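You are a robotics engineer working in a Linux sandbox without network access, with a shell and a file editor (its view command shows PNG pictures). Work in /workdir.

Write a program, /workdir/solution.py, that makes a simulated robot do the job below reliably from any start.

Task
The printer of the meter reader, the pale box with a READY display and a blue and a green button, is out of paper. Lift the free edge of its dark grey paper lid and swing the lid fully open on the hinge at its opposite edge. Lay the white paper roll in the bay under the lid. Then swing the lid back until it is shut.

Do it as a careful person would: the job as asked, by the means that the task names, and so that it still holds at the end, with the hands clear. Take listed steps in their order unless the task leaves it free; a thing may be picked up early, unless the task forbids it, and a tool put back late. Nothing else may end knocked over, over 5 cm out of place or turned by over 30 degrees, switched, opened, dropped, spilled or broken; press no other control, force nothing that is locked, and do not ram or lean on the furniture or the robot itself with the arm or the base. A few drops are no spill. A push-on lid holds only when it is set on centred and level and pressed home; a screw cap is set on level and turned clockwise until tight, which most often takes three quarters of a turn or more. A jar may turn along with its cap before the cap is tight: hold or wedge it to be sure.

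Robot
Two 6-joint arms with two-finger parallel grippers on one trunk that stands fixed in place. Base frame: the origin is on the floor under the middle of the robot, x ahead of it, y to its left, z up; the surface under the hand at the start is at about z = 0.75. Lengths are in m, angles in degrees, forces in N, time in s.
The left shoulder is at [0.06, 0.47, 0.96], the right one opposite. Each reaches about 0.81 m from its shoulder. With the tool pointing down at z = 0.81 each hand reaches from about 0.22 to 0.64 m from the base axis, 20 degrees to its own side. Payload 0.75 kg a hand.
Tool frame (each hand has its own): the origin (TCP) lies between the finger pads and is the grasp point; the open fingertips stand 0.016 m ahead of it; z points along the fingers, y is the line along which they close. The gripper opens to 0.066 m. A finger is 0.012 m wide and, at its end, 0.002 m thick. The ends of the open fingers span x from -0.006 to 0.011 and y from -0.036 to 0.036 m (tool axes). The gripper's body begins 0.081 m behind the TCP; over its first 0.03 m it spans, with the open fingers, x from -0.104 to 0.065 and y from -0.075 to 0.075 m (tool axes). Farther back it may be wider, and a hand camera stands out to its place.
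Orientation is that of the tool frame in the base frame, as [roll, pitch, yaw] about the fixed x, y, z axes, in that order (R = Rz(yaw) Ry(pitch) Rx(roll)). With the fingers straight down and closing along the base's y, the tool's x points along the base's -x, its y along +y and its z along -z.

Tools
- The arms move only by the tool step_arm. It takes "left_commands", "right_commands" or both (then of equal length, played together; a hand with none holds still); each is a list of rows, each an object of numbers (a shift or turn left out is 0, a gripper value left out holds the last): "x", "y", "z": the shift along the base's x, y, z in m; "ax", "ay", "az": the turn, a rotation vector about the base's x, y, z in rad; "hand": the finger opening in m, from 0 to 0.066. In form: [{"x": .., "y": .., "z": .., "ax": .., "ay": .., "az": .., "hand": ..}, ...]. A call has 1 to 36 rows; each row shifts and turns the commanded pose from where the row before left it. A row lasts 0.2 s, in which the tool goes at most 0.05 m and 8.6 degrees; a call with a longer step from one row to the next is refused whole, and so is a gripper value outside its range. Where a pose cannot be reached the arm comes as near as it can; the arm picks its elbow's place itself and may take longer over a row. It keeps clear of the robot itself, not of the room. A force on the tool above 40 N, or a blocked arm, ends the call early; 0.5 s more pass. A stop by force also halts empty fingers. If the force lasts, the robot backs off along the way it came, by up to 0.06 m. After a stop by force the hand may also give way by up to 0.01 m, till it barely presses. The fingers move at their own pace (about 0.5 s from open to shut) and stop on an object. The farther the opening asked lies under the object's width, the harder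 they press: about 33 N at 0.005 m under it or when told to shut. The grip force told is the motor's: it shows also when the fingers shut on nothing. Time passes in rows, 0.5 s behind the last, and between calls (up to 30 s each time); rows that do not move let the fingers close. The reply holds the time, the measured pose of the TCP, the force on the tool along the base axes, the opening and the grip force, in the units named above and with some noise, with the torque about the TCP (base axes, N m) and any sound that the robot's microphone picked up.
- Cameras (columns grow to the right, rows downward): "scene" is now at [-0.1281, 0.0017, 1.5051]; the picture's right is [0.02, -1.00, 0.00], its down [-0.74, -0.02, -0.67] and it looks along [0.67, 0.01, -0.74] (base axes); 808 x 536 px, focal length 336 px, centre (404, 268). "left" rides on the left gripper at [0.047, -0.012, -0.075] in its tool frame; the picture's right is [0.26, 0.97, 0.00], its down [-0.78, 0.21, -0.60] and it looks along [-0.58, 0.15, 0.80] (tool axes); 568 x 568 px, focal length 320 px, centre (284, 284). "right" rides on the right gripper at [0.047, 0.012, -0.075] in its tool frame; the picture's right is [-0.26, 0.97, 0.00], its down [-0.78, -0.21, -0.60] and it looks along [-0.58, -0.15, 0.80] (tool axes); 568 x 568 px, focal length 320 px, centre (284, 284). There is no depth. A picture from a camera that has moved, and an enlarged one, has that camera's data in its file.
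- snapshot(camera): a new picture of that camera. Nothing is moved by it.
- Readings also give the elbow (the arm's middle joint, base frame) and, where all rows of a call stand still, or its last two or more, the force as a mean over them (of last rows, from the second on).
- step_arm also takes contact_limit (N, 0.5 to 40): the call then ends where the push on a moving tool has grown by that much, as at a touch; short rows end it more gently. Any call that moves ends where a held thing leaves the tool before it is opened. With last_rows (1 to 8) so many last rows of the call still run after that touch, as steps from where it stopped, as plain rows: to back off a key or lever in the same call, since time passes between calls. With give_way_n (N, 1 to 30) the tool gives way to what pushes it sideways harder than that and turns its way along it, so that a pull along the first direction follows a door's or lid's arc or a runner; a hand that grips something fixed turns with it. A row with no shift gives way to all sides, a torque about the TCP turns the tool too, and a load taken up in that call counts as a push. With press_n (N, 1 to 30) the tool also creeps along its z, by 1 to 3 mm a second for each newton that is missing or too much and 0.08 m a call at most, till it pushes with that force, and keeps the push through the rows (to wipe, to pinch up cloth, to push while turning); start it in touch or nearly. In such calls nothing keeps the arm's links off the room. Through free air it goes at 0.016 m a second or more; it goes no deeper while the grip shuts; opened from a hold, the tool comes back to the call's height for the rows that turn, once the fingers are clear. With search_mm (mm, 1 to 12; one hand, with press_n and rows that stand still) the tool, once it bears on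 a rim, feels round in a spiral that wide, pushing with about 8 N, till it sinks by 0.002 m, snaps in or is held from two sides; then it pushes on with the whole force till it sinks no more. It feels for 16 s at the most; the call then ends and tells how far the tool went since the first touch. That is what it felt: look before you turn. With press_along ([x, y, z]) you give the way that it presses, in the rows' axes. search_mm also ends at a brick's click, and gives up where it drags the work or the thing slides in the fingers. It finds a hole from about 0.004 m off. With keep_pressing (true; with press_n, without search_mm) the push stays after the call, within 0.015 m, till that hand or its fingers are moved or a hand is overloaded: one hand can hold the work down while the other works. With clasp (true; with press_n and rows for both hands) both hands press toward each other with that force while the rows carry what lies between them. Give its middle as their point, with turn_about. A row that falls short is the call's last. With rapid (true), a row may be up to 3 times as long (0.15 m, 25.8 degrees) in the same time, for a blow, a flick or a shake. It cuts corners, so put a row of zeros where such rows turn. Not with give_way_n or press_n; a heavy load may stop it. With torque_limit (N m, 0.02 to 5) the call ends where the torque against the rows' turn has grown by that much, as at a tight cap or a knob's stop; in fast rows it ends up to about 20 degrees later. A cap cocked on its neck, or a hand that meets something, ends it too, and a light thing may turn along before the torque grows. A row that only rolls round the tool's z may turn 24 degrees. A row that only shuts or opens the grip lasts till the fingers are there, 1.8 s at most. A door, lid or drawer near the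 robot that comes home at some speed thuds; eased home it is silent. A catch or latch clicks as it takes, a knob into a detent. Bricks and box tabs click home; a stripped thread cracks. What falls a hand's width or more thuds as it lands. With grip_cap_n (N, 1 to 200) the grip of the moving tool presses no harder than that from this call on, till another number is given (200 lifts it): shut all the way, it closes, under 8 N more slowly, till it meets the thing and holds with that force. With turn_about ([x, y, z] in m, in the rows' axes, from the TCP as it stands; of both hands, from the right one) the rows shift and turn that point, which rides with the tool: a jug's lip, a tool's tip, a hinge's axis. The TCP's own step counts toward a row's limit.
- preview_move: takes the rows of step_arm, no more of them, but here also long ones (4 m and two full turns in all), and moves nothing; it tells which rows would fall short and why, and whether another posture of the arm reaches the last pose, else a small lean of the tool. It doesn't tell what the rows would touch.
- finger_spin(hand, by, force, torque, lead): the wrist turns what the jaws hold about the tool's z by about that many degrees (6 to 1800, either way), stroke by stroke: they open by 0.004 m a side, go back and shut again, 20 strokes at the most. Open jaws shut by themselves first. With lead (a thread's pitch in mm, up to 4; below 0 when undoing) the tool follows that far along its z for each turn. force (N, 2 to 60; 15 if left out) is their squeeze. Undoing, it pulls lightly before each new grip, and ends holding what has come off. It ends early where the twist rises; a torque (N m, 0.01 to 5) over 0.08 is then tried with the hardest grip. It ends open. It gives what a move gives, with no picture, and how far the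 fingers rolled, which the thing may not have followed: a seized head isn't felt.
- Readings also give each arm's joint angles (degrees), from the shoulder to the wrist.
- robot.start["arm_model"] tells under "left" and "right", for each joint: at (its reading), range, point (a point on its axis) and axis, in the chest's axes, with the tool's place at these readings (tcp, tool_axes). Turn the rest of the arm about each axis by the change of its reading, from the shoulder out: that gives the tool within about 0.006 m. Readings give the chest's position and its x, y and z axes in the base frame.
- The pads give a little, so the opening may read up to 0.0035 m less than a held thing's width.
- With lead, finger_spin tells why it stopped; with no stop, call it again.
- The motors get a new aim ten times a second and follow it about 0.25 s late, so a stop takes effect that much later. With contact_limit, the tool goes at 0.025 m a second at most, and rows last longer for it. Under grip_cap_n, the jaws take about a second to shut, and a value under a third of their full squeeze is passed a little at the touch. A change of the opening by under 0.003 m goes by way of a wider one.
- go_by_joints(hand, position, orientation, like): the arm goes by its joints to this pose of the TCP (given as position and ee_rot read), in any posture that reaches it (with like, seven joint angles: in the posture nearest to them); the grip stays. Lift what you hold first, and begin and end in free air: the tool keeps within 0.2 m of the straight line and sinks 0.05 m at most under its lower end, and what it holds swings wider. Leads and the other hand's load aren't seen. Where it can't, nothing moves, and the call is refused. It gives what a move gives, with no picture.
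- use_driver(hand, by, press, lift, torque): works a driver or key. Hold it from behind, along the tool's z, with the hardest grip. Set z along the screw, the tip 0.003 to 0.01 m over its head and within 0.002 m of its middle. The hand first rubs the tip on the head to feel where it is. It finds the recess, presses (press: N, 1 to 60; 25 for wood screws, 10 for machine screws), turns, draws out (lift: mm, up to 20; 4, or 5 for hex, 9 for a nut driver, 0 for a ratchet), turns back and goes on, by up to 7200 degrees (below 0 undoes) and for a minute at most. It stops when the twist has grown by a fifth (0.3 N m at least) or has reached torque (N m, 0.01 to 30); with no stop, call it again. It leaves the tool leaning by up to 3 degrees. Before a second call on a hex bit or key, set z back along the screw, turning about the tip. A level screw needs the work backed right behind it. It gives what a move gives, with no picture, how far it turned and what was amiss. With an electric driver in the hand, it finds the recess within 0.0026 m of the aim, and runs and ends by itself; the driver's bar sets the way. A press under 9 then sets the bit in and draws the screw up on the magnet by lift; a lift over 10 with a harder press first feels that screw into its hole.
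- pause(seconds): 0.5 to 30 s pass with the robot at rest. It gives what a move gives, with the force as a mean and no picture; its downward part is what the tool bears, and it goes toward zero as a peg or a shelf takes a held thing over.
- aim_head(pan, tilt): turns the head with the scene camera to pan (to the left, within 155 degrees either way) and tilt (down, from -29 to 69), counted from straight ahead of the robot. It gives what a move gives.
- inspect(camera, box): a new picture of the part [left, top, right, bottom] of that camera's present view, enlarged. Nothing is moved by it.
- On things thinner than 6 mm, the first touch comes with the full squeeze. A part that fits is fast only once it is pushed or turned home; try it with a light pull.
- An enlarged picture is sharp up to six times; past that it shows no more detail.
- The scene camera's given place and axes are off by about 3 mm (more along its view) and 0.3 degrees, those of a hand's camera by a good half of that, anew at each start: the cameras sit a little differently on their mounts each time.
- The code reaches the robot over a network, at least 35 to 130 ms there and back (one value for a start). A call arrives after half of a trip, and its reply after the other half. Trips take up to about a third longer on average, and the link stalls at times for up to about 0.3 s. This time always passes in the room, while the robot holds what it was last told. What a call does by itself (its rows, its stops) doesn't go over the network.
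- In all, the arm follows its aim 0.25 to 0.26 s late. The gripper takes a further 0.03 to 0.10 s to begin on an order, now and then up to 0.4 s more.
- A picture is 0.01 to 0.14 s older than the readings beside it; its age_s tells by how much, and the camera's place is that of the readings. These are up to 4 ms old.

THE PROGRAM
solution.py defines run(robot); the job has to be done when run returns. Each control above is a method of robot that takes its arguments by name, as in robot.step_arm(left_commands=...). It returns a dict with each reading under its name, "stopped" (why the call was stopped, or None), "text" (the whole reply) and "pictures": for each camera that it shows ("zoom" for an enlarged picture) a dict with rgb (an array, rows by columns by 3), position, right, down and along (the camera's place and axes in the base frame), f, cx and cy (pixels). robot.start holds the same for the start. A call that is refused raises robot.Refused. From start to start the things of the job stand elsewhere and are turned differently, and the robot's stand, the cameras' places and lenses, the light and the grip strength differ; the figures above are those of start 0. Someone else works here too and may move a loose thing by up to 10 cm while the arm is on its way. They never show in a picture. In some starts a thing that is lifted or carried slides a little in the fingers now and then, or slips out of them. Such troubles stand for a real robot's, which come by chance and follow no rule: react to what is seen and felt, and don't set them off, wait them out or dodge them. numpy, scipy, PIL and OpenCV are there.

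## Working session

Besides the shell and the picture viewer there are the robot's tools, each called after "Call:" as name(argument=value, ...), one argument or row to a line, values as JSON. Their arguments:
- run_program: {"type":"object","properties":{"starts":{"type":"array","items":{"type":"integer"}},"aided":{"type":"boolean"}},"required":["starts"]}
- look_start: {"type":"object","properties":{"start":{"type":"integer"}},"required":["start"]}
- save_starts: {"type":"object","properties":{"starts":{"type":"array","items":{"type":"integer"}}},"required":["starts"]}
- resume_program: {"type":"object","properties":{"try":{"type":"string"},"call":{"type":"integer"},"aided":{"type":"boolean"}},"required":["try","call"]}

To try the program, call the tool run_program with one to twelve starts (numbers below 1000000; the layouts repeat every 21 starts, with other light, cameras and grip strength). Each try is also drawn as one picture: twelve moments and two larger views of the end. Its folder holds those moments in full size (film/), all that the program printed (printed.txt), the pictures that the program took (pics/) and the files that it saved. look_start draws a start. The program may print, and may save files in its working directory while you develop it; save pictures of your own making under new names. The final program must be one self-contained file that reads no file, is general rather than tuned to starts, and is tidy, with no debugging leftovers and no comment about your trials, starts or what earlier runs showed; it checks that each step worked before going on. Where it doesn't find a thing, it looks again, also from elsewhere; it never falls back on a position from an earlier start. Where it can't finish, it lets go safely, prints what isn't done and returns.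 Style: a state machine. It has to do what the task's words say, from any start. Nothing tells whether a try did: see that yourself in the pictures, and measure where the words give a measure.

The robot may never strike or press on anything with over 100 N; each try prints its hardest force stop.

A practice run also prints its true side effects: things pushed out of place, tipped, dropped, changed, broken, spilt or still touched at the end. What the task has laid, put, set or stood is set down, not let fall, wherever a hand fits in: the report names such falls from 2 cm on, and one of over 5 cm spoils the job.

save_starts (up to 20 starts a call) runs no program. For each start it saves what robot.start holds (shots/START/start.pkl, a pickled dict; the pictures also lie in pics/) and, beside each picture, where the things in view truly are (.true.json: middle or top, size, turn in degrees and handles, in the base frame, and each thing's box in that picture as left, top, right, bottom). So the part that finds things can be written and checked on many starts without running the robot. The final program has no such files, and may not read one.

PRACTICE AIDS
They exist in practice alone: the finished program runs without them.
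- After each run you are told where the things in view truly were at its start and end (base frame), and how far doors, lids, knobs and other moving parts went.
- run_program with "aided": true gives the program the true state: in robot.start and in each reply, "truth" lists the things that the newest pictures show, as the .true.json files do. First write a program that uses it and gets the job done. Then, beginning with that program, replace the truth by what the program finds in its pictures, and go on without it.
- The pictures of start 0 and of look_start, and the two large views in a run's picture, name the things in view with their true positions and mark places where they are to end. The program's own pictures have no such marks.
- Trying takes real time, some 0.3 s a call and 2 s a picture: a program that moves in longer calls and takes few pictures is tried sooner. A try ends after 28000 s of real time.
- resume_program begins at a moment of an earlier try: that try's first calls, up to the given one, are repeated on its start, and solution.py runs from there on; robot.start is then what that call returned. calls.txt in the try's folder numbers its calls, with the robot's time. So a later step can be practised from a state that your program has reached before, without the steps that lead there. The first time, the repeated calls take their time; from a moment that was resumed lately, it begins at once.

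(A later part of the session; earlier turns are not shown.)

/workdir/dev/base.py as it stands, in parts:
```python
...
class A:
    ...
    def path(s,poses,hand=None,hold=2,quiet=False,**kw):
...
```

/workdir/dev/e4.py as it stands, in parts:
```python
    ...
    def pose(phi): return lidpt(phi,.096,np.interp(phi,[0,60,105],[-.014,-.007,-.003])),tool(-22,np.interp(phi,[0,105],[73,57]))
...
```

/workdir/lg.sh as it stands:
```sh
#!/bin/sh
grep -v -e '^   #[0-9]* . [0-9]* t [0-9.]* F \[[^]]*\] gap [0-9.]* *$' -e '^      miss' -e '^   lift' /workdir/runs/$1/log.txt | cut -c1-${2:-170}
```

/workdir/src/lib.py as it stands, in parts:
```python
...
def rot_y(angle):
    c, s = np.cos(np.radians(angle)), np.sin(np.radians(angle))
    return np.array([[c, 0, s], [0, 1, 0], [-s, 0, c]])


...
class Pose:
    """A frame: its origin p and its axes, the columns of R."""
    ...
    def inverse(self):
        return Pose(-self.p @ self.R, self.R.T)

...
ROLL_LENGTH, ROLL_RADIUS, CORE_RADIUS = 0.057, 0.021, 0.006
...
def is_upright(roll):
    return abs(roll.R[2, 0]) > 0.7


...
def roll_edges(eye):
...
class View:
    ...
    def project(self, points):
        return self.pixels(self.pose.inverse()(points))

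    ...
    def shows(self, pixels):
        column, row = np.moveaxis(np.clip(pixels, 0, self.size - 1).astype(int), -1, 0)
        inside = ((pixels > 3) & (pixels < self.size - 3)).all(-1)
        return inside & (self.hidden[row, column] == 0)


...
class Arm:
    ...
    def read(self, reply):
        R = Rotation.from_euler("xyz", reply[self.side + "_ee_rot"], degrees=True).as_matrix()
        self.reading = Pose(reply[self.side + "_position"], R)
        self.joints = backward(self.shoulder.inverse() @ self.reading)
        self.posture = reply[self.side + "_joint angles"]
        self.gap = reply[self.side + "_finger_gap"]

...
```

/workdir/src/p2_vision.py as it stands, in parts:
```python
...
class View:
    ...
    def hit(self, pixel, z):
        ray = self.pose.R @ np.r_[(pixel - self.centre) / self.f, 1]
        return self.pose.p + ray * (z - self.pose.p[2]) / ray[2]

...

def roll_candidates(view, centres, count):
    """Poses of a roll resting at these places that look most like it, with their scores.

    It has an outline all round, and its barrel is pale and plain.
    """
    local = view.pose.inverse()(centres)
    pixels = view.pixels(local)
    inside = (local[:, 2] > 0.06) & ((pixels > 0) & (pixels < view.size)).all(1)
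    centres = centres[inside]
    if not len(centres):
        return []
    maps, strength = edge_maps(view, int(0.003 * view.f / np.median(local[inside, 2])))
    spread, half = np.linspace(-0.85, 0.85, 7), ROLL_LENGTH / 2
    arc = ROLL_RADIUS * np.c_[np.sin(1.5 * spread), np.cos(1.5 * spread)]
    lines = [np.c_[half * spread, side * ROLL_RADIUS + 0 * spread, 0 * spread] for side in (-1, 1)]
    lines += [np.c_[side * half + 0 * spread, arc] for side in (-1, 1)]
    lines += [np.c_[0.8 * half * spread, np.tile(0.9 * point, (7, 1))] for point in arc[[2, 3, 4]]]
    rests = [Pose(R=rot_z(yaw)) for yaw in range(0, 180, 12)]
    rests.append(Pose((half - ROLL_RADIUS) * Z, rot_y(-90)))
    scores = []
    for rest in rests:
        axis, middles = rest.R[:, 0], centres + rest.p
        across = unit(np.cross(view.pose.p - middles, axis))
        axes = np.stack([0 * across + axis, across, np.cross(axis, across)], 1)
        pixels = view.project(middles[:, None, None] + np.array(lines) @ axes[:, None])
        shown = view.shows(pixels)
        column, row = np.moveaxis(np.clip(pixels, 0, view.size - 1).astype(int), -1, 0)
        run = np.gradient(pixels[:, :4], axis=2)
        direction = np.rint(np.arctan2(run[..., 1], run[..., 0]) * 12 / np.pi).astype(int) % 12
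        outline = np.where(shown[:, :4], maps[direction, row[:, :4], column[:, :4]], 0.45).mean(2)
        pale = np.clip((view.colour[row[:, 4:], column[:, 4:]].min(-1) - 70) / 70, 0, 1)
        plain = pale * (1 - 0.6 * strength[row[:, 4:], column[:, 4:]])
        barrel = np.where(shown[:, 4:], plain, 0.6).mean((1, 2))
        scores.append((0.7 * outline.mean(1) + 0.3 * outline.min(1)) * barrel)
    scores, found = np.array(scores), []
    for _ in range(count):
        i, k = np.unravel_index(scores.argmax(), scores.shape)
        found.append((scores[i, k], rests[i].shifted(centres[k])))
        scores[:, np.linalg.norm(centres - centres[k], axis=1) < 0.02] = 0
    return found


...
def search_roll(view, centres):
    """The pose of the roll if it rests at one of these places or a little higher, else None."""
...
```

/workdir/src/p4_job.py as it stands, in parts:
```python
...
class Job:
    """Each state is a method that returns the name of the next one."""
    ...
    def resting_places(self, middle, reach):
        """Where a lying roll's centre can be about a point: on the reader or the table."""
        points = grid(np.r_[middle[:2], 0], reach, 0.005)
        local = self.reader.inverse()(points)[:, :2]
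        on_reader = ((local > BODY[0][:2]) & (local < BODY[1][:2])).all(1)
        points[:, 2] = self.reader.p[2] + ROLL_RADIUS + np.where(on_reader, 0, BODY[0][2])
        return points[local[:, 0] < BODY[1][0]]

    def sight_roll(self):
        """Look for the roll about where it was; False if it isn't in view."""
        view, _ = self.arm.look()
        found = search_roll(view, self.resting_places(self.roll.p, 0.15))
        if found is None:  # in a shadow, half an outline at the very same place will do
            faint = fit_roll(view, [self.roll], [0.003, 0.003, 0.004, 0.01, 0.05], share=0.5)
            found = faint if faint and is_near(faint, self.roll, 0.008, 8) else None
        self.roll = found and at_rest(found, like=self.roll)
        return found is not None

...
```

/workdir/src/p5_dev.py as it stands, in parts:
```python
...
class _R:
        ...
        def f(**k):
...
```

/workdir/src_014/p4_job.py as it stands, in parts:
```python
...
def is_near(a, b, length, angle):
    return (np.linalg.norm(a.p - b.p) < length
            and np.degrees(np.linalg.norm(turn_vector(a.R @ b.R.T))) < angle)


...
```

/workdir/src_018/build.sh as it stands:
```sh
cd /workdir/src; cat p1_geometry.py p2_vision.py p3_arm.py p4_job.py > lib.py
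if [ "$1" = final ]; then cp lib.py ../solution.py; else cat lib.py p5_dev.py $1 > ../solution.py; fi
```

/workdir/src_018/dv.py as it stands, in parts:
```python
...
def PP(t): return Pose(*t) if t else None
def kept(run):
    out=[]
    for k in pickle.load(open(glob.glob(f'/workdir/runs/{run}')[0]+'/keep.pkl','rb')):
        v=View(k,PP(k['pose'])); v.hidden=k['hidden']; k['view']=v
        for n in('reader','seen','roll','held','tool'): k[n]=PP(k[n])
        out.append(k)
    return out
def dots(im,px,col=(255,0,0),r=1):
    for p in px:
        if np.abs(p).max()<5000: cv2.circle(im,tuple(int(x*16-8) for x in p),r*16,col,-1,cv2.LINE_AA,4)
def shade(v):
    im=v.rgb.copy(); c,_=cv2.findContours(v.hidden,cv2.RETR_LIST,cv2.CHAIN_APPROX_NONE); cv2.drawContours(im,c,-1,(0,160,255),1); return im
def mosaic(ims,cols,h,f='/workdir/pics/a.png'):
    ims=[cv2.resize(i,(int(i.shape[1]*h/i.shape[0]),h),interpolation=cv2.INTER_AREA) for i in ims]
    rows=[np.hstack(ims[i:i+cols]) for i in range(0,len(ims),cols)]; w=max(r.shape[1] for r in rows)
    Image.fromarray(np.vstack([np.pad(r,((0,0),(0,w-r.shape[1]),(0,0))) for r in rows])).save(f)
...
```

Call:
run_program(
  starts=[19,4,6,11,14,15,16,18],
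  aided=true,
)

```text
start 19: the program ran to its end; ended at 207 s after 95 calls; force stops 0; side effects: none; picture: runs/021_start19/film.png
truly, at the start (base frame, m): paper lid middle [0.62, 0.165, 0.835], turned to -0.0 degrees (shut 0.0, open 105.0); printer paper roll middle [0.418, -0.016, 0.771], turned -94.0 degrees; bench scale tare button middle [0.504, -0.05, 0.769], slid to -0.0 (shut 0.0, open 0.002); print button middle [0.529, 0.24, 0.788], slid to -0.0 (shut 0.0, open 0.004); read button middle [0.529, 0.29, 0.788], slid to -0.0 (shut 0.0, open 0.004); ultrasonic water meter middle [0.538, -0.207, 0.803], turned -90.0 degrees; meter reader middle [0.588, 0.28, 0.791], turned -90.0 degrees; bench scale middle [0.59, 0.005, 0.759], turned -90.0 degrees; tester clamp lever middle [0.55, 0.539, 0.846], turned to 0.0 degrees (shut 0.0, open 90.0)
truly, at the end (base frame, m): paper lid middle [0.62, 0.165, 0.835], turned to -0.0 degrees (shut 0.0, open 105.0); printer paper roll middle [0.625, 0.165, 0.801], turned -90.0 degrees; paper roll bay top [0.623, 0.165, 0.78], turned -90.0 degrees; tester clamp lever middle [0.55, 0.539, 0.846], turned to 0.0 degrees (shut 0.0, open 90.0); spare meter lid middle [0.603, -0.395, 0.865], turned to -0.0 degrees (shut 0.0, open 265.0); large check weight middle [0.53, -0.55, 0.788], turned -90.0 degrees; tester clamp ram middle [0.55, 0.636, 0.807], slid to 0.0 (shut 0.0, open 0.017); small check weight middle [0.53, -0.625, 0.782], turned -90.0 degrees; dial water meter middle [0.599, -0.395, 0.808], turned -90.0 degrees; read button middle [0.529, 0.29, 0.788], slid to -0.0 (shut 0.0, open 0.004); print button middle [0.529, 0.24, 0.788], slid to -0.0 (shut 0.0, open 0.004)
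truly, parts that move: paper lid turns from 0 (shut) to 105 (open) degrees: -0 at the start, -0 to 105 on the way, -0 at the end; bench scale tare button slides from 0 (shut) to 2 (open) mm: -0 at the start, -0 to -0 on the way, -0 at the end; print button slides from 0 (shut) to 4 (open) mm: -0 at the start, -0 to -0 on the way, -0 at the end; read button slides from 0 (shut) to 4 (open) mm: -0 at the start, -0 to -0 on the way, -0 at the end; tester clamp lever turns from 0 (shut) to 90 (open) degrees: 0 at the start, 0 to 0 on the way, 0 at the end; tester clamp ram slides from 0 (shut) to 17 (open) mm: 0 at the start, 0 to 0 on the way, 0 at the end; spare meter lid turns from 0 (shut) to 265 (open) degrees: -0 at the start, -0 to -0 on the way, -0 at the end; spray bottle trigger turns from 0 (shut) to 20 (open) degrees: -0 at the start, -0 to -0 on the way, -0 at the end
scenario 19 0.2
lay_roll was interrupted: the roll didn't get to its place
The roll lies in the bay and the lid is shut.
{'find_roll': 2, 'approach_roll': 3, 'pick_roll': 3, 'lay_roll': 2, 'check_bay': 2}

start 4: the program ran to its end; ended at 182 s after 94 calls; force stops 0; side effects: printer paper roll was let fall 2 cm into its place; picture: runs/021_start4/film.png
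truly, at the start (base frame, m): paper lid middle [0.62, 0.065, 0.835], turned to -0.0 degrees (shut 0.0, open 105.0); printer paper roll middle [0.325, 0.08, 0.771], turned -162.0 degrees; read button middle [0.529, 0.19, 0.788], slid to -0.0 (shut 0.0, open 0.004); print button middle [0.529, 0.14, 0.788], slid to -0.0 (shut 0.0, open 0.004); bench scale tare button middle [0.504, -0.15, 0.769], slid to -0.0 (shut 0.0, open 0.002); tester clamp lever middle [0.55, 0.44, 0.846], turned to 0.0 degrees (shut 0.0, open 90.0); meter reader middle [0.588, 0.18, 0.791], turned -90.0 degrees
truly, at the end (base frame, m): paper lid middle [0.62, 0.065, 0.835], turned to -0.0 degrees (shut 0.0, open 105.0); printer paper roll middle [0.625, 0.065, 0.801], turned -90.0 degrees; paper roll bay top [0.623, 0.065, 0.78], turned -90.0 degrees; tester clamp lever middle [0.55, 0.44, 0.846], turned to 0.0 degrees (shut 0.0, open 90.0); spare meter lid middle [0.603, -0.495, 0.865], turned to -0.0 degrees (shut 0.0, open 265.0); tester clamp ram middle [0.55, 0.536, 0.807], slid to 0.0 (shut 0.0, open 0.017); ultrasonic water meter middle [0.538, -0.307, 0.803], turned -90.0 degrees; dial water meter middle [0.599, -0.495, 0.808], turned -90.0 degrees; large check weight middle [0.53, -0.65, 0.788], turned -90.0 degrees; hand pump lever middle [0.715, 0.523, 0.982], turned to -0.0 degrees (shut 0.0, open 35.0)
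truly, parts that move: paper lid turns from 0 (shut) to 105 (open) degrees: -0 at the start, -0 to 105 on the way, -0 at the end; read button slides from 0 (shut) to 4 (open) mm: -0 at the start, -0 to -0 on the way, -0 at the end; print button slides from 0 (shut) to 4 (open) mm: -0 at the start, -0 to -0 on the way, -0 at the end; bench scale tare button slides from 0 (shut) to 2 (open) mm: -0 at the start, -0 to -0 on the way, -0 at the end; tester clamp lever turns from 0 (shut) to 90 (open) degrees: 0 at the start, 0 to 0 on the way, 0 at the end; tester clamp ram slides from 0 (shut) to 17 (open) mm: 0 at the start, 0 to 0 on the way, 0 at the end; hand pump lever turns from 0 (shut) to 35 (open) degrees: -0 at the start, -0 to -0 on the way, -0 at the end; spare meter lid turns from 0 (shut) to 265 (open) degrees: -0 at the start, -0 to -0 on the way, -0 at the end
scenario 4 0.4
lay_roll was interrupted: the roll didn't get to its place
The roll lies in the bay and the lid is shut.
{'find_roll': 2, 'approach_roll': 2, 'pick_roll': 2, 'lay_roll': 2, 'check_bay': 2}

start 6: the program ran to its end; ended at 211 s after 102 calls; force stops 0; side effects: none; picture: runs/021_start6/film.png
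truly, at the start (base frame, m): paper lid middle [0.62, 0.115, 0.835], turned to -0.0 degrees (shut 0.0, open 105.0); printer paper roll middle [0.257, -0.002, 0.771], turned -86.0 degrees; paper roll bay top [0.623, 0.115, 0.78], turned -90.0 degrees; print button middle [0.529, 0.19, 0.788], slid to -0.0 (shut 0.0, open 0.004); read button middle [0.529, 0.24, 0.788], slid to -0.0 (shut 0.0, open 0.004); bench scale tare button middle [0.504, -0.1, 0.769], slid to -0.0 (shut 0.0, open 0.002); ultrasonic water meter middle [0.538, -0.257, 0.803], turned -90.0 degrees; meter reader middle [0.588, 0.23, 0.791], turned -90.0 degrees; bench scale middle [0.59, -0.045, 0.759], turned -90.0 degrees
truly, at the end (base frame, m): paper lid middle [0.62, 0.115, 0.835], turned to -0.0 degrees (shut 0.0, open 105.0); printer paper roll middle [0.629, 0.115, 0.801], turned -89.0 degrees; paper roll bay top [0.623, 0.115, 0.78], turned -90.0 degrees; tester clamp lever middle [0.55, 0.49, 0.846], turned to 0.0 degrees (shut 0.0, open 90.0); spare meter lid middle [0.603, -0.445, 0.865], turned to -0.0 degrees (shut 0.0, open 265.0); tester clamp ram middle [0.55, 0.586, 0.807], slid to 0.0 (shut 0.0, open 0.017); large check weight middle [0.53, -0.6, 0.788], turned -90.0 degrees; dial water meter middle [0.599, -0.445, 0.808], turned -90.0 degrees; ultrasonic water meter middle [0.538, -0.257, 0.803], turned -90.0 degrees; hand pump lever middle [0.715, 0.573, 0.982], turned to -0.0 degrees (shut 0.0, open 35.0); small check weight middle [0.53, -0.675, 0.782], turned -90.0 degrees; read button middle [0.529, 0.24, 0.788], slid to -0.0 (shut 0.0, open 0.004)
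truly, parts that move: paper lid turns from 0 (shut) to 105 (open) degrees: -0 at the start, -0 to 105 on the way, -0 at the end; print button slides from 0 (shut) to 4 (open) mm: -0 at the start, -0 to -0 on the way, -0 at the end; read button slides from 0 (shut) to 4 (open) mm: -0 at the start, -0 to -0 on the way, -0 at the end; bench scale tare button slides from 0 (shut) to 2 (open) mm: -0 at the start, -0 to -0 on the way, -0 at the end; tester clamp lever turns from 0 (shut) to 90 (open) degrees: 0 at the start, 0 to 0 on the way, 0 at the end; tester clamp ram slides from 0 (shut) to 17 (open) mm: 0 at the start, 0 to 0 on the way, 0 at the end; hand pump lever turns from 0 (shut) to 35 (open) degrees: -0 at the start, -0 to -0 on the way, -0 at the end; spare meter lid turns from 0 (shut) to 265 (open) degrees: -0 at the start, -0 to -0 on the way, -0 at the end
scenario 6 0.15
lay_roll was interrupted: the roll didn't get to its place
The roll lies in the bay and the lid is shut.
{'find_roll': 3, 'approach_roll': 3, 'pick_roll': 3, 'lay_roll': 2, 'check_bay': 2}

start 11: the program ran to its end; ended at 249 s after 110 calls; force stops 0; side effects: none; picture: runs/021_start11/film.png
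truly, at the start (base frame, m): paper lid middle [0.62, 0.065, 0.835], turned to -0.0 degrees (shut 0.0, open 105.0); printer paper roll middle [0.405, 0.021, 0.771], turned -8.0 degrees; bench scale tare button middle [0.504, -0.15, 0.769], slid to -0.0 (shut 0.0, open 0.002); print button middle [0.529, 0.14, 0.788], slid to -0.0 (shut 0.0, open 0.004); read button middle [0.529, 0.19, 0.788], slid to -0.0 (shut 0.0, open 0.004); ultrasonic water meter middle [0.538, -0.307, 0.803], turned -90.0 degrees; meter reader middle [0.588, 0.18, 0.791], turned -90.0 degrees; bench scale middle [0.59, -0.095, 0.759], turned -90.0 degrees; tester clamp lever middle [0.55, 0.44, 0.846], turned to 0.0 degrees (shut 0.0, open 90.0); ultrasonic water meter middle [0.66, -0.307, 0.803], turned -90.0 degrees
truly, at the end (base frame, m): paper lid middle [0.62, 0.065, 0.835], turned to -0.0 degrees (shut 0.0, open 105.0); printer paper roll middle [0.628, 0.065, 0.801], turned 88.0 degrees; paper roll bay top [0.623, 0.065, 0.78], turned -90.0 degrees; tester clamp lever middle [0.55, 0.44, 0.846], turned to 0.0 degrees (shut 0.0, open 90.0); spare meter lid middle [0.603, -0.495, 0.865], turned to -0.0 degrees (shut 0.0, open 265.0); tester clamp ram middle [0.55, 0.536, 0.807], slid to 0.0 (shut 0.0, open 0.017); ultrasonic water meter middle [0.538, -0.307, 0.803], turned -90.0 degrees; dial water meter middle [0.599, -0.495, 0.808], turned -90.0 degrees; large check weight middle [0.53, -0.65, 0.788], turned -90.0 degrees; hand pump lever middle [0.715, 0.523, 0.982], turned to -0.0 degrees (shut 0.0, open 35.0)
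truly, parts that move: paper lid turns from 0 (shut) to 105 (open) degrees: -0 at the start, -0 to 105 on the way, -0 at the end; bench scale tare button slides from 0 (shut) to 2 (open) mm: -0 at the start, -0 to -0 on the way, -0 at the end; print button slides from 0 (shut) to 4 (open) mm: -0 at the start, -0 to -0 on the way, -0 at the end; read button slides from 0 (shut) to 4 (open) mm: -0 at the start, -0 to -0 on the way, -0 at the end; tester clamp lever turns from 0 (shut) to 90 (open) degrees: 0 at the start, 0 to 0 on the way, 0 at the end; tester clamp ram slides from 0 (shut) to 17 (open) mm: 0 at the start, 0 to 0 on the way, 0 at the end; hand pump lever turns from 0 (shut) to 35 (open) degrees: -0 at the start, -0 to -0 on the way, -0 at the end; spare meter lid turns from 0 (shut) to 265 (open) degrees: -0 at the start, -0 to -0 on the way, -0 at the end
scenario 11 upright
lay_roll was interrupted: stopped in row 7 (left hand): the held thing left the tool; the commanded pose is now the measured one
The roll lies in the bay and the lid is shut.
{'find_roll': 6, 'approach_roll': 7, 'pick_roll': 4, 'move_roll': 2, 'lay_roll': 2}

start 14: the program ran to its end; ended at 194 s after 100 calls; force stops 0; side effects: none; picture: runs/021_start14/film.png
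truly, at the start (base frame, m): paper lid middle [0.62, 0.065, 0.835], turned to -0.0 degrees (shut 0.0, open 105.0); printer paper roll middle [0.235, 0.062, 0.771], turned 78.0 degrees; bench scale tare button middle [0.504, -0.15, 0.769], slid to -0.0 (shut 0.0, open 0.002); print button middle [0.529, 0.14, 0.788], slid to -0.0 (shut 0.0, open 0.004); read button middle [0.529, 0.19, 0.788], slid to -0.0 (shut 0.0, open 0.004); bench scale middle [0.59, -0.095, 0.759], turned -90.0 degrees; meter reader middle [0.588, 0.18, 0.791], turned -90.0 degrees; ultrasonic water meter middle [0.538, -0.307, 0.803], turned -90.0 degrees; tester clamp lever middle [0.55, 0.44, 0.846], turned to 0.0 degrees (shut 0.0, open 90.0)
truly, at the end (base frame, m): paper lid middle [0.683, 0.065, 0.883], turned to 105.0 degrees (shut 0.0, open 105.0); printer paper roll middle [0.332, 0.111, 0.778], turned -121.0 degrees; paper roll bay top [0.623, 0.065, 0.78], turned -90.0 degrees; tester clamp lever middle [0.55, 0.44, 0.846], turned to 0.0 degrees (shut 0.0, open 90.0); spare meter lid middle [0.603, -0.495, 0.865], turned to -0.0 degrees (shut 0.0, open 265.0); tester clamp ram middle [0.55, 0.536, 0.807], slid to 0.0 (shut 0.0, open 0.017); ultrasonic water meter middle [0.538, -0.307, 0.803], turned -90.0 degrees; dial water meter middle [0.599, -0.495, 0.808], turned -90.0 degrees; large check weight middle [0.53, -0.65, 0.788], turned -90.0 degrees; hand pump lever middle [0.715, 0.523, 0.982], turned to -0.0 degrees (shut 0.0, open 35.0)
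truly, parts that move: paper lid turns from 0 (shut) to 105 (open) degrees: -0 at the start, -0 to 105 on the way, 105 at the end; bench scale tare button slides from 0 (shut) to 2 (open) mm: -0 at the start, -0 to -0 on the way, -0 at the end; print button slides from 0 (shut) to 4 (open) mm: -0 at the start, -0 to -0 on the way, -0 at the end; read button slides from 0 (shut) to 4 (open) mm: -0 at the start, -0 to -0 on the way, -0 at the end; tester clamp lever turns from 0 (shut) to 90 (open) degrees: 0 at the start, 0 to 0 on the way, 0 at the end; tester clamp ram slides from 0 (shut) to 17 (open) mm: 0 at the start, 0 to 0 on the way, 0 at the end; hand pump lever turns from 0 (shut) to 35 (open) degrees: -0 at the start, -0 to -0 on the way, -0 at the end; spare meter lid turns from 0 (shut) to 265 (open) degrees: -0 at the start, -0 to -0 on the way, -0 at the end
scenario 14 upright
Giving up: search_table didn't work.
Not done: laying the roll in the bay, shutting the lid.
{}

start 15: the program ran to its end; ended at 156 s after 68 calls; force stops 0; side effects: none; picture: runs/021_start15/film.png
truly, at the start (base frame, m): paper lid middle [0.62, 0.065, 0.835], turned to -0.0 degrees (shut 0.0, open 105.0); printer paper roll middle [0.254, 0.083, 0.771], turned 63.0 degrees; paper roll bay top [0.623, 0.065, 0.78], turned -90.0 degrees; print button middle [0.529, 0.14, 0.788], slid to -0.0 (shut 0.0, open 0.004); read button middle [0.529, 0.19, 0.788], slid to -0.0 (shut 0.0, open 0.004); meter reader middle [0.588, 0.18, 0.791], turned -90.0 degrees; bench scale tare button middle [0.504, -0.15, 0.769], slid to -0.0 (shut 0.0, open 0.002); tester clamp lever middle [0.55, 0.44, 0.846], turned to 0.0 degrees (shut 0.0, open 90.0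); ultrasonic water meter middle [0.538, -0.307, 0.803], turned -90.0 degrees
truly, at the end (base frame, m): paper lid middle [0.62, 0.065, 0.835], turned to -0.0 degrees (shut 0.0, open 105.0); printer paper roll middle [0.624, 0.064, 0.801], turned 90.0 degrees; tester clamp lever middle [0.55, 0.44, 0.846], turned to 0.0 degrees (shut 0.0, open 90.0); spare meter lid middle [0.603, -0.495, 0.865], turned to -0.0 degrees (shut 0.0, open 265.0); tester clamp ram middle [0.55, 0.536, 0.807], slid to 0.0 (shut 0.0, open 0.017); ultrasonic water meter middle [0.538, -0.307, 0.803], turned -90.0 degrees; dial water meter middle [0.599, -0.495, 0.808], turned -90.0 degrees; large check weight middle [0.53, -0.65, 0.788], turned -90.0 degrees; hand pump lever middle [0.715, 0.523, 0.982], turned to -0.0 degrees (shut 0.0, open 35.0)
truly, parts that move: paper lid turns from 0 (shut) to 105 (open) degrees: -0 at the start, -0 to 105 on the way, -0 at the end; print button slides from 0 (shut) to 4 (open) mm: -0 at the start, -0 to -0 on the way, -0 at the end; read button slides from 0 (shut) to 4 (open) mm: -0 at the start, -0 to -0 on the way, -0 at the end; bench scale tare button slides from 0 (shut) to 2 (open) mm: -0 at the start, -0 to -0 on the way, -0 at the end; tester clamp lever turns from 0 (shut) to 90 (open) degrees: 0 at the start, 0 to 0 on the way, 0 at the end; tester clamp ram slides from 0 (shut) to 17 (open) mm: 0 at the start, 0 to 0 on the way, 0 at the end; hand pump lever turns from 0 (shut) to 35 (open) degrees: -0 at the start, -0 to -0 on the way, -0 at the end; spare meter lid turns from 0 (shut) to 265 (open) degrees: -0 at the start, -0 to -0 on the way, -0 at the end
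scenario 15 tilted
The roll lies in the bay and the lid is shut.
{'approach_roll': 2, 'pick_roll': 2}

start 16: the program ran to its end; ended at 173 s after 82 calls; force stops 0; side effects: none; picture: runs/021_start16/film.png
truly, at the start (base frame, m): paper lid middle [0.62, 0.065, 0.835], turned to -0.0 degrees (shut 0.0, open 105.0); printer paper roll middle [0.257, 0.07, 0.771], turned -77.0 degrees; read button middle [0.529, 0.19, 0.788], slid to -0.0 (shut 0.0, open 0.004); print button middle [0.529, 0.14, 0.788], slid to -0.0 (shut 0.0, open 0.004); bench scale tare button middle [0.504, -0.15, 0.769], slid to -0.0 (shut 0.0, open 0.002); meter reader middle [0.588, 0.18, 0.791], turned -90.0 degrees; tester clamp lever middle [0.55, 0.439, 0.846], turned to 0.0 degrees (shut 0.0, open 90.0); bench scale middle [0.59, -0.095, 0.759], turned -90.0 degrees; ultrasonic water meter middle [0.538, -0.307, 0.803], turned -90.0 degrees; tester clamp ram middle [0.55, 0.536, 0.807], slid to 0.0 (shut 0.0, open 0.017)
truly, at the end (base frame, m): paper lid middle [0.621, 0.064, 0.835], turned to -0.0 degrees (shut 0.0, open 105.0); printer paper roll middle [0.625, 0.064, 0.801], turned -90.0 degrees; tester clamp lever middle [0.55, 0.439, 0.846], turned to 0.0 degrees (shut 0.0, open 90.0); spare meter lid middle [0.603, -0.495, 0.865], turned to -0.0 degrees (shut 0.0, open 265.0); tester clamp ram middle [0.55, 0.536, 0.807], slid to 0.0 (shut 0.0, open 0.017); ultrasonic water meter middle [0.538, -0.307, 0.803], turned -90.0 degrees; dial water meter middle [0.599, -0.495, 0.808], turned -90.0 degrees; large check weight middle [0.53, -0.65, 0.788], turned -90.0 degrees; hand pump lever middle [0.715, 0.523, 0.982], turned to -0.0 degrees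 (shut 0.0, open 35.0)
truly, parts that move: paper lid turns from 0 (shut) to 105 (open) degrees: -0 at the start, -0 to 105 on the way, -0 at the end; read button slides from 0 (shut) to 4 (open) mm: -0 at the start, -0 to -0 on the way, -0 at the end; print button slides from 0 (shut) to 4 (open) mm: -0 at the start, -0 to -0 on the way, -0 at the end; bench scale tare button slides from 0 (shut) to 2 (open) mm: -0 at the start, -0 to -0 on the way, -0 at the end; tester clamp lever turns from 0 (shut) to 90 (open) degrees: 0 at the start, 0 to 0 on the way, 0 at the end; tester clamp ram slides from 0 (shut) to 17 (open) mm: 0 at the start, 0 to 0 on the way, 0 at the end; hand pump lever turns from 0 (shut) to 35 (open) degrees: -0 at the start, -0 to -0 on the way, -0 at the end; spare meter lid turns from 0 (shut) to 265 (open) degrees: -0 at the start, -0 to -0 on the way, -0 at the end
scenario 16 deck0
The roll lies in the bay and the lid is shut.
{'find_roll': 2, 'approach_roll': 3, 'pick_roll': 3, 'move_roll': 2}

start 18: the program ran to its end; ended at 187 s after 93 calls; force stops 0; side effects: none; picture: runs/021_start18/film.png
truly, at the start (base frame, m): paper lid middle [0.62, 0.115, 0.835], turned to -0.0 degrees (shut 0.0, open 105.0); printer paper roll middle [0.29, -0.06, 0.771], turned 34.0 degrees; print button middle [0.529, 0.19, 0.788], slid to -0.0 (shut 0.0, open 0.004); read button middle [0.529, 0.24, 0.788], slid to -0.0 (shut 0.0, open 0.004); bench scale tare button middle [0.504, -0.1, 0.769], slid to -0.0 (shut 0.0, open 0.002); meter reader middle [0.588, 0.23, 0.791], turned -90.0 degrees; ultrasonic water meter middle [0.538, -0.257, 0.803], turned -90.0 degrees
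truly, at the end (base frame, m): paper lid middle [0.621, 0.115, 0.835], turned to -0.0 degrees (shut 0.0, open 105.0); printer paper roll middle [0.625, 0.113, 0.801], turned -90.0 degrees; tester clamp lever middle [0.55, 0.489, 0.846], turned to 0.0 degrees (shut 0.0, open 90.0); spare meter lid middle [0.603, -0.445, 0.865], turned to -0.0 degrees (shut 0.0, open 265.0); tester clamp ram middle [0.55, 0.586, 0.807], slid to 0.0 (shut 0.0, open 0.017); large check weight middle [0.53, -0.6, 0.788], turned -90.0 degrees; dial water meter middle [0.599, -0.445, 0.808], turned -90.0 degrees; ultrasonic water meter middle [0.538, -0.257, 0.803], turned -90.0 degrees; small check weight middle [0.53, -0.675, 0.782], turned -90.0 degrees; hand pump lever middle [0.715, 0.573, 0.982], turned to -0.0 degrees (shut 0.0, open 35.0); read button middle [0.529, 0.239, 0.788], slid to -0.0 (shut 0.0, open 0.004)
truly, parts that move: paper lid turns from 0 (shut) to 105 (open) degrees: -0 at the start, -0 to 105 on the way, -0 at the end; print button slides from 0 (shut) to 4 (open) mm: -0 at the start, -0 to -0 on the way, -0 at the end; read button slides from 0 (shut) to 4 (open) mm: -0 at the start, -0 to -0 on the way, -0 at the end; bench scale tare button slides from 0 (shut) to 2 (open) mm: -0 at the start, -0 to -0 on the way, -0 at the end; tester clamp lever turns from 0 (shut) to 90 (open) degrees: 0 at the start, 0 to 0 on the way, 0 at the end; tester clamp ram slides from 0 (shut) to 17 (open) mm: 0 at the start, 0 to 0 on the way, 0 at the end; hand pump lever turns from 0 (shut) to 35 (open) degrees: -0 at the start, -0 to -0 on the way, -0 at the end; spare meter lid turns from 0 (shut) to 265 (open) degrees: -0 at the start, -0 to -0 on the way, -0 at the end
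scenario 18 deck0
pick_roll was interrupted: the arm would have met the robot
The roll lies in the bay and the lid is shut.
{'find_roll': 2, 'approach_roll': 4, 'pick_roll': 4, 'move_roll': 2}
```

```bash
cd /workdir; for s in 14 11; do echo "=== $s"; sh lg.sh 021_start$s 150 | sed -n '/PLACED/,/STATE lay_roll/p' | sed 's/np\.//g' | grep -v '^found None' | head -42; done; echo === 18;  sh lg.sh 021_start18 220 | sed -n '/PLACED/,/STATE lay_roll/p' | grep -v -e cand | head -30; cd src; python3 - <<'E'
from dv import *
ims=[]
for r in('021_start14','021_start11'):
    K=kept(r); K=[k for k in K if k['name'] in('roll','search') and k['truth'].get('printer paper roll',{}).get('centre',[0,0,0])[2]==0.778]
    print([(k['name'],k['n']) for k in K])
    n=0
    for k in K:
        v=k['view']; c=np.array(k['truth']['printer paper roll']['centre']); px=v.project(c)
        if not v.shows(px) or v.pose.inverse()(c)[2]<0: continue
        im=shade(v)
        if k['fit']:
            p=PP(k['fit'][0]); dots(im,v.project(p(roll_edges(p.inverse()(v.pose.p))[:,:3])))
        h=int(.06*v.f/v.pose.inverse()(c)[2]); x,y=px.astype(int); im=np.pad(im,((h,h),(h,h),(0,0)))[y:y+2*h,x:x+2*h]
        im=cv2.resize(im,(300,300)); cv2.putText(im,str(k['n']),(5,24),0,.8,(255,255,0),2); ims.append(im); n+=1
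        if n==6: break
mosaic(ims,6,280)
E
```

```text
=== 14
PLACED
STATE find_roll
   cand [(0.43, [0.5, 0.05, 0.802], False_), (0.33, [0.5, 0.07, 0.802], False_)]
   cand [(0.32, [0.52, 0.495, 0.772], False_), (0.32, [0.515, 0.52, 0.772], False_)]
   cand [(0.3, [0.51, -0.235, 0.772], False_), (0.29, [0.495, -0.145, 0.772], False_)]
   cand [(0.47, [0.5, 0.045, 0.802], False_), (0.46, [0.555, 0.125, 0.802], False_)]
   cand [(0.36, [0.495, 0.315, 0.772], False_), (0.31, [0.6, 0.515, 0.772], False_)]
   cand [(0.52, [0.57, -0.365, 0.772], False_), (0.5, [0.6, -0.28, 0.772], False_)]
STATE search_table
   cand [(0.29, [0.22, 0.12, 0.772], False_), (0.29, [0.32, 0.07, 0.779], True_)]
   cand [(0.31, [0.22, -0.015, 0.772], False_), (0.29, [0.33, 0.11, 0.779], True_)]
   cand [(0.37, [0.505, 0.04, 0.802], False_), (0.29, [0.5, 0.06, 0.802], False_)]
   cand [(0.38, [0.515, 0.1, 0.802], False_), (0.32, [0.565, 0.135, 0.809], True_)]
   cand [(0.31, [0.5, 0.225, 0.802], False_), (0.28, [0.475, 0.22, 0.772], False_)]
STATE check_bay
   cand [(0.08, [0.612, 0.054, 0.802], False_), (0.07, [0.612, 0.082, 0.802], False_)]
between None 0.066
   cand [(0.13, [0.612, 0.058, 0.802], False_), (0.09, [0.624, 0.075, 0.802], False_)]
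between (array([-13.95,   1.98,   7.28]), array([-0.01,  1.  ,  0.03])) 0.066
STATE find_roll
   cand [(0.42, [0.5, 0.05, 0.802], False_), (0.32, [0.325, 0.115, 0.779], True_)]
   cand [(0.32, [0.52, 0.49, 0.772], False_), (0.31, [0.515, 0.52, 0.772], False_)]
   cand [(0.3, [0.51, -0.235, 0.772], False_), (0.29, [0.495, -0.145, 0.772], False_)]
   cand [(0.49, [0.505, 0.05, 0.802], False_), (0.45, [0.55, 0.125, 0.802], False_)]
   cand [(0.33, [0.495, 0.315, 0.772], False_), (0.32, [0.6, 0.515, 0.772], False_)]
   cand [(0.5, [0.6, -0.28, 0.772], False_), (0.49, [0.57, -0.365, 0.772], False_)]
STATE search_table
   cand [(0.3, [0.295, 0.08, 0.779], True_), (0.29, [0.34, 0.05, 0.772], False_)]
   cand [(0.29, [0.33, 0.105, 0.779], True_), (0.28, [0.305, 0.11, 0.779], True_)]
   cand [(0.4, [0.5, 0.04, 0.802], False_), (0.32, [0.5, 0.06, 0.802], False_)]
   cand [(0.46, [0.52, 0.105, 0.802], False_), (0.37, [0.565, 0.135, 0.809], True_)]
   cand [(0.31, [0.5, 0.23, 0.802], False_), (0.29, [0.5, 0.21, 0.802], False_)]
STATE check_bay
   cand [(0.07, [0.612, 0.058, 0.802], False_), (0.05, [0.624, 0.075, 0.802], False_)]
between None 0.066
   cand [(0.13, [0.608, 0.058, 0.802], False_), (0.1, [0.624, 0.071, 0.802], False_)]
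between None 0.066
STATE find_roll
   cand [(0.4, [0.5, 0.05, 0.802], False_), (0.33, [0.5, 0.07, 0.802], False_)]
   cand [(0.33, [0.515, 0.52, 0.772], False_), (0.33, [0.52, 0.495, 0.772], False_)]
   cand [(0.3, [0.51, -0.235, 0.772], False_), (0.28, [0.495, -0.145, 0.772], False_)]
   cand [(0.5, [0.505, 0.05, 0.802], False_), (0.46, [0.575, 0.13, 0.802], False_)]
=== 11
PLACED
STATE find_roll
   cand [(0.82, [0.33, 0.12, 0.78], True_), (0.37, [0.515, -0.03, 0.772], False_)]
found (array([324.73, 117.41, 791.55]), array([-0.01, -0.  ,  1.  ]))
STATE approach_roll
   cand [(0.36, [0.37, 0.092, 0.78], True_), (0.36, [0.205, 0.232, 0.772], False_)]
STATE find_roll
   cand [(0.82, [0.33, 0.12, 0.78], True_), (0.36, [0.515, -0.03, 0.772], False_)]
found (array([324.73, 117.36, 791.55]), array([-0.01, -0.  ,  1.  ]))
STATE approach_roll
   cand [(0.46, [0.205, 0.217, 0.772], False_), (0.38, [0.33, 0.117, 0.78], True_)]
STATE find_roll
   cand [(0.82, [0.33, 0.12, 0.78], True_), (0.38, [0.515, -0.03, 0.772], False_)]
found (array([324.76, 117.39, 791.54]), array([-0.01, -0.  ,  1.  ]))
STATE approach_roll
   cand [(0.47, [0.33, 0.117, 0.78], True_), (0.36, [0.365, 0.142, 0.78], True_)]
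STATE find_roll
   cand [(0.81, [0.33, 0.12, 0.78], True_), (0.37, [0.515, -0.03, 0.772], False_)]
found (array([325.31, 117.49, 790.56]), array([-0.01, -0.  ,  1.  ]))
STATE approach_roll
   cand [(0.61, [0.33, 0.117, 0.78], True_), (0.33, [0.32, 0.137, 0.78], True_)]
found (array([330.31, 116.75, 779.89]), array([-0.  ,  0.01,  1.  ]))
STATE pick_roll
   cand [(0.4, [0.29, 0.112, 0.78], True_), (0.38, [0.35, 0.157, 0.78], True_)]
   TRUE printer paper roll [0.327, 0.112, 0.779] 164.0 90
   TRUE printer paper roll [0.326, 0.114, 0.806] 100.0 90
carried [-295.72   48.33   25.51]
between (array([1.98, 0.09, 7.74]), array([ 0.71,  0.  , -0.7 ])) 0.041
STATE move_roll
   TRUE printer paper roll [0.332, 0.072, 0.823] -102.0 26
   TRUE printer paper roll [0.343, 0.118, 0.8] -135.0 44
between (array([2.01, 0.24, 7.54]), array([ 0.71,  0.  , -0.7 ])) 0.041
   TRUE printer paper roll [0.344, 0.117, 0.771] -135.0 44
   TRUE printer paper roll [0.346, 0.114, 0.771] -135.0 38
STATE approach_roll
   cand [(0.94, [0.348, 0.119, 0.772], False_), (0.28, [0.268, -0.011, 0.78], True_)]
found (array([348.24, 118.26, 772.03]), array([0.7 , 0.72, 0.  ]))
STATE pick_roll
   cand [(0.92, [0.348, 0.118, 0.772], False_), (0.29, [0.483, 0.138, 0.772], False_)]
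found (array([347.87, 118.35, 771.59]), array([ 0.7 ,  0.72, -0.  ]))
   TRUE printer paper roll [0.345, 0.115, 0.798] -135.0 37
carried [-278.     50.1    17.09]
=== 18
PLACED
STATE find_roll
found (array([221.21,  97.6 , 759.06]), array([ 1.  ,  0.01, -0.  ]))
STATE approach_roll
found (array([220.78,  99.7 , 769.72]), array([ 1.,  0., -0.]))
STATE pick_roll
found (array([221.42, 100.31, 769.6 ]), array([ 1.,  0., -0.]))
   #45 l 6 t 84.9 F [0.6, -3.3, 5.3] gap 0.066  ["left hand out of reach, approached as far as the arm can: row 6 (row 6: the arm would meet the robot's body; short by 0.004 m and 0.0 degrees)"]
STATE recover
STATE approach_roll
   #47 go_by_joints 87.4
found (array([220.06, 100.08, 770.87]), array([1., 0., 0.]))
STATE pick_roll
found None
   TRUE printer paper roll [0.222, 0.101, 0.771] 1.0 1
   TRUE printer paper roll [0.223, 0.101, 0.798] 1.0 1
carried [-401.14  -13.08   15.78]
between (array([3.49, 0.45, 6.55]), array([ 0.98, -0.01, -0.18])) 0.041
STATE move_roll
   TRUE printer paper roll [0.343, 0.165, 0.8] 0.0 1
between (array([3.64, 0.44, 6.45]), array([ 0.98, -0.  , -0.18])) 0.041
   TRUE printer paper roll [0.342, 0.166, 0.771] 0.0 1
STATE approach_roll
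found (array([341.65, 162.3 , 770.57]), array([1., 0., 0.]))
STATE pick_roll
found (array([342.01, 162.82, 770.  ]), array([1., 0., 0.]))
   TRUE printer paper roll [0.343, 0.166, 0.799] 0.0 1
carried [-280.37   50.21   16.27]
between (array([-9.61,  0.54, 19.01]), array([-0.,  1., -0.])) 0.057
STATE lay_roll
[('search', 39), ('search', 40), ('search', 41), ('search', 42), ('search', 43), ('search', 44), ('roll', 46), ('roll', 48), ('roll', 53), ('roll', 55), ('roll', 57), ('search', 59), ('roll', 60), ('search', 62), ('roll', 63), ('search', 67), ('search', 68), ('search', 69), ('search', 70), ('search', 71), ('search', 72), ('roll', 74), ('roll', 76), ('roll', 81), ('roll', 83), ('roll', 85), ('search', 87), ('roll', 88), ('search', 90), ('roll', 91), ('search', 94), ('search', 95), ('search', 96), ('search', 97), ('search', 98), ('search', 99)]
[('search', 39), ('roll', 41), ('search', 43), ('roll', 45), ('search', 47), ('roll', 49), ('search', 51), ('search', 53), ('roll', 55)]
```

View /workdir/pics/a.png

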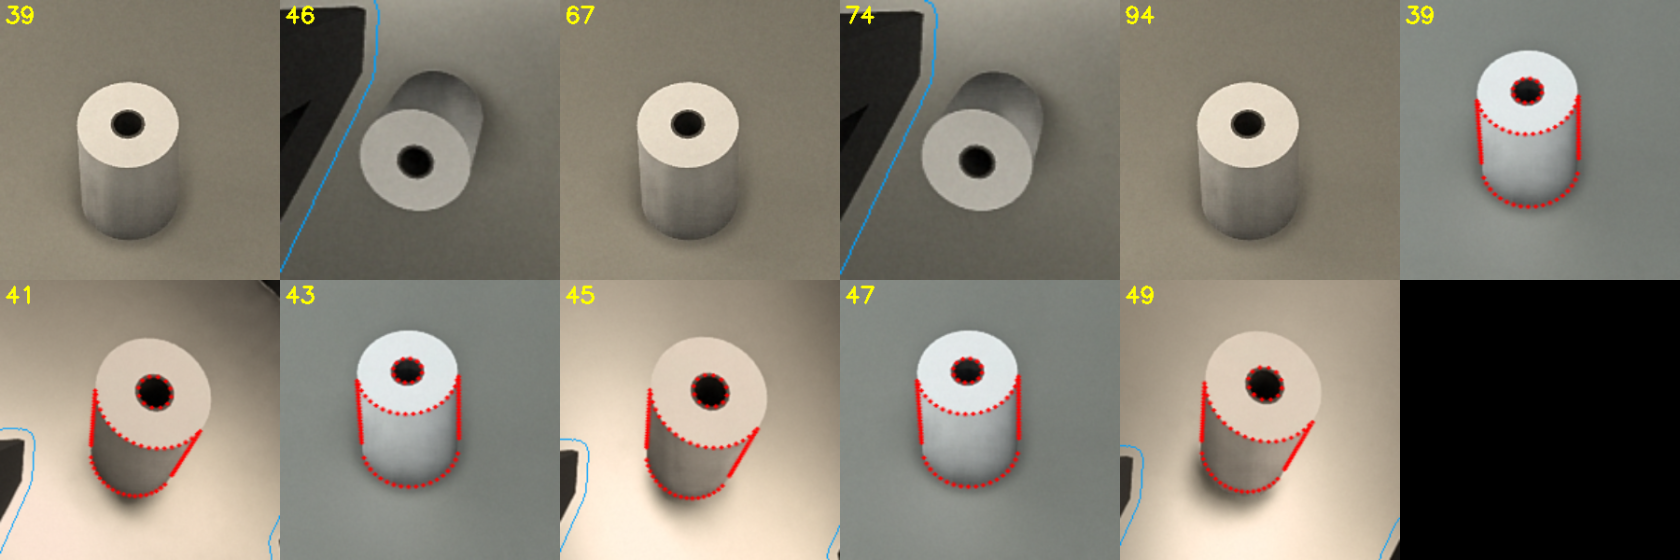

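```bash
cd /workdir/src; python3 - <<'E'
def sub(f,a,b):
    s=open(f).read(); assert s.count(a)==1,(f,a,s.count(a)); open(f,'w').write(s.replace(a,b))
sub('p2_vision.py','''def roll_candidates(view, centres, count):
    """Poses of a roll resting at these places that look most like it, with their scores.

    It has an outline all round, and its barrel is pale and plain.
    """
''','''def roll_marks(upright):
    """Four lines on the roll's edges and three on its top side; z is toward the eye."""
    spread, half = np.linspace(-0.85, 0.85, 7), ROLL_LENGTH / 2

    def arc(x, radius, middle=0):
        angles = middle + 1.5 * spread
        return np.c_[x + 0 * spread, radius * np.sin(angles), radius * np.cos(angles)]

    def line(length, radius, angle):
        return np.outer(length * spread, X) + radius * np.array([0, np.sin(angle), np.cos(angle)])

    if upright:
        return np.array([arc(half, r, a) for r in (ROLL_RADIUS, CORE_RADIUS) for a in (0, np.pi)]
                        + [arc(half, 0.65 * ROLL_RADIUS, a) for a in (0, 2.1, 4.2)])
    return np.array([line(half, ROLL_RADIUS, side * np.pi / 2) for side in (-1, 1)]
                    + [arc(side * half, ROLL_RADIUS) for side in (-1, 1)]
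                    + [line(0.8 * half, 0.9 * ROLL_RADIUS, a) for a in (-0.425, 0, 0.425)])


def roll_candidates(view, centres, count):
    """Poses of a roll resting at these places that look most like it, with their scores.

    It has an outline all round, and its top side is pale and plain.
    """
''')
sub('p2_vision.py','''    spread, half = np.linspace(-0.85, 0.85, 7), ROLL_LENGTH / 2
    arc = ROLL_RADIUS * np.c_[np.sin(1.5 * spread), np.cos(1.5 * spread)]
    lines = [np.c_[half * spread, side * ROLL_RADIUS + 0 * spread, 0 * spread] for side in (-1, 1)]
    lines += [np.c_[side * half + 0 * spread, arc] for side in (-1, 1)]
    lines += [np.c_[0.8 * half * spread, np.tile(0.9 * point, (7, 1))] for point in arc[[2, 3, 4]]]
''','')
sub('p2_vision.py','Pose((half - ROLL_RADIUS) * Z, rot_y(-90))','Pose((ROLL_LENGTH / 2 - ROLL_RADIUS) * Z, rot_y(-90))')
sub('p2_vision.py','middles[:, None, None] + np.array(lines) @ axes[:, None]','middles[:, None, None] + roll_marks(is_upright(rest)) @ axes[:, None]')
sub('p2_vision.py','''        barrel = np.where(shown[:, 4:], plain, 0.6).mean((1, 2))
        scores.append((0.7 * outline.mean(1) + 0.3 * outline.min(1)) * barrel)''','''        top = np.where(shown[:, 4:], plain, 0.6).mean((1, 2))
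        scores.append((0.7 * outline.mean(1) + 0.3 * outline.min(1)) * top)''')
sub('p4_job.py','''        if found is None:  # in a shadow, half an outline at the very same place will do''','''        if found is None:  # in a shadow, half an outline at the same place will do''')
sub('p4_job.py','is_near(faint, self.roll, 0.008, 8)','is_near(faint, self.roll, 0.02, 10)')
E
sh build.sh; cat > t12.py <<'E'
from dv import *
import os
from multiprocessing import Pool
class J: resting_places=Job.resting_places
def one(r):
    out=[]
    for k in kept(r):
        if k['name'] not in('search','roll') or k['held'] or not k['reader']: continue
        t=k['truth'].get('printer paper roll')
        if not t: continue
        c=np.array(t['centre']); v=k['view']; j=J(); j.reader=k['reader']
        if c[2]>.79 : continue
        mid=v.hit(v.centre,.77) if v.pose.R[2,2]<-.2 else c
        scene=v.size[0]!=v.size[1]
        P=j.resting_places(mid,.22 if scene else .17)
        cand=roll_candidates(v,P,2); f=search_roll(v,P)
        vis=bool(v.shows(v.project(c))) and v.pose.inverse()(c)[2]>0 and np.linalg.norm(P-c,axis=1).min()<.02
        ok=f is not None and np.linalg.norm((f.p-c)[:2])<.025
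        wrong=[(round(float(s),2),bool(is_upright(p))) for s,p in cand if np.linalg.norm((p.p-c)[:2])>.04]
        out.append((r,k['n'],scene,abs(c[2]-.778)<.002,vis,f is not None,ok,f is not None and bool(is_upright(f)),round(float(cand[0][0]),2) if cand else 0,wrong))
    return out
runs=[os.path.basename(p) for p in sorted(glob.glob('/workdir/runs/01[789]_*')+glob.glob('/workdir/runs/021_*'))]
R=sum(Pool(min(8,os.cpu_count())).map(one,runs),[])
print(len(R),'views; visible',sum(r[4] for r in R),'found',sum(r[4] and r[6] for r in R))
for r in R:
    if r[5] and not r[6]: print('FALSE',r)
    elif r[4] and not r[5]: print('missed',r[:4],r[8])
    elif r[6] and r[3]!=r[7]: print('wrong kind',r)
print('upright',[(r[1],r[8]) for r in R if r[3] and r[4]])
for up in(0,1): print('decoy',up,sorted([s for r in R for s,u in r[9] if u==up])[-8:])
E
nproc; time python3 t12.py
```

```text
2
296 views; visible 184 found 168
missed ('017_start14', 28, np.False_, np.False_) 0.44
missed ('017_start18', 24, np.True_, np.False_) 0.44
missed ('018_start4', 54, np.False_, np.False_) 0.4
missed ('018_start4', 65, np.False_, np.False_) 0.46
missed ('018_start4', 76, np.False_, np.False_) 0.44
missed ('019_start1', 67, np.True_, np.False_) 0.46
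missed ('019_start12', 48, np.False_, np.False_) 0.66
missed ('019_start12', 54, np.False_, np.False_) 0.66
missed ('019_start19', 100, np.False_, np.False_) 0.45
missed ('019_start19', 114, np.False_, np.False_) 0.42
missed ('021_start14', 74, np.False_, np.True_) 0.47
missed ('021_start16', 42, np.False_, np.False_) 0.4
missed ('021_start18', 24, np.True_, np.False_) 0.46
missed ('021_start18', 51, np.False_, np.False_) 0.41
missed ('021_start19', 67, np.False_, np.False_) 0.81
missed ('021_start4', 57, np.False_, np.False_) 0.57
upright [(39, 0.88), (41, 0.97), (43, 0.87), (45, 0.95), (47, 0.86), (49, 0.97), (51, 0.88), (53, 0.92), (55, 0.95), (39, 0.74), (46, 0.56), (67, 0.73), (74, 0.47), (94, 0.78)]
decoy 0 [0.52, 0.52, 0.53, 0.54, 0.55, 0.56, 0.56, 0.59]
decoy 1 [0.42, 0.42, 0.42, 0.43, 0.43, 0.44, 0.44, 0.54]
real	2m37.014s
user	4m27.180s
sys	0m7.086s
```

```bash
cd /workdir/src; cat > t13.py <<'E'
from dv import *
ims=[]
for r,n in (('017_start14',28),('019_start12',48),('019_start12',54),('021_start19',67),('021_start4',57),('021_start16',42),('021_start18',51),('017_start18',24),('019_start1',67),('021_start18',24)):
    k=[k for k in kept(r) if k['n']==n][-1]; v=k['view']; im=shade(v)
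    if k['fit']:
        p=PP(k['fit'][0]); dots(im,v.project(p(roll_edges(p.inverse()(v.pose.p))[:,:3])))
    if v.size[0]!=v.size[1]:
        x=int(np.clip(v.project(np.array(k['truth']['printer paper roll']['centre']))[0]-v.size[1]/2,0,v.size[0]-v.size[1])); im=im[:,x:x+v.size[1]].copy()
    cv2.putText(im,r+' %d'%n,(5,24),0,.8,(255,255,0),2); ims.append(im)
mosaic(ims,5,340)
E
python3 t13.py
```

```text
(no output)
```

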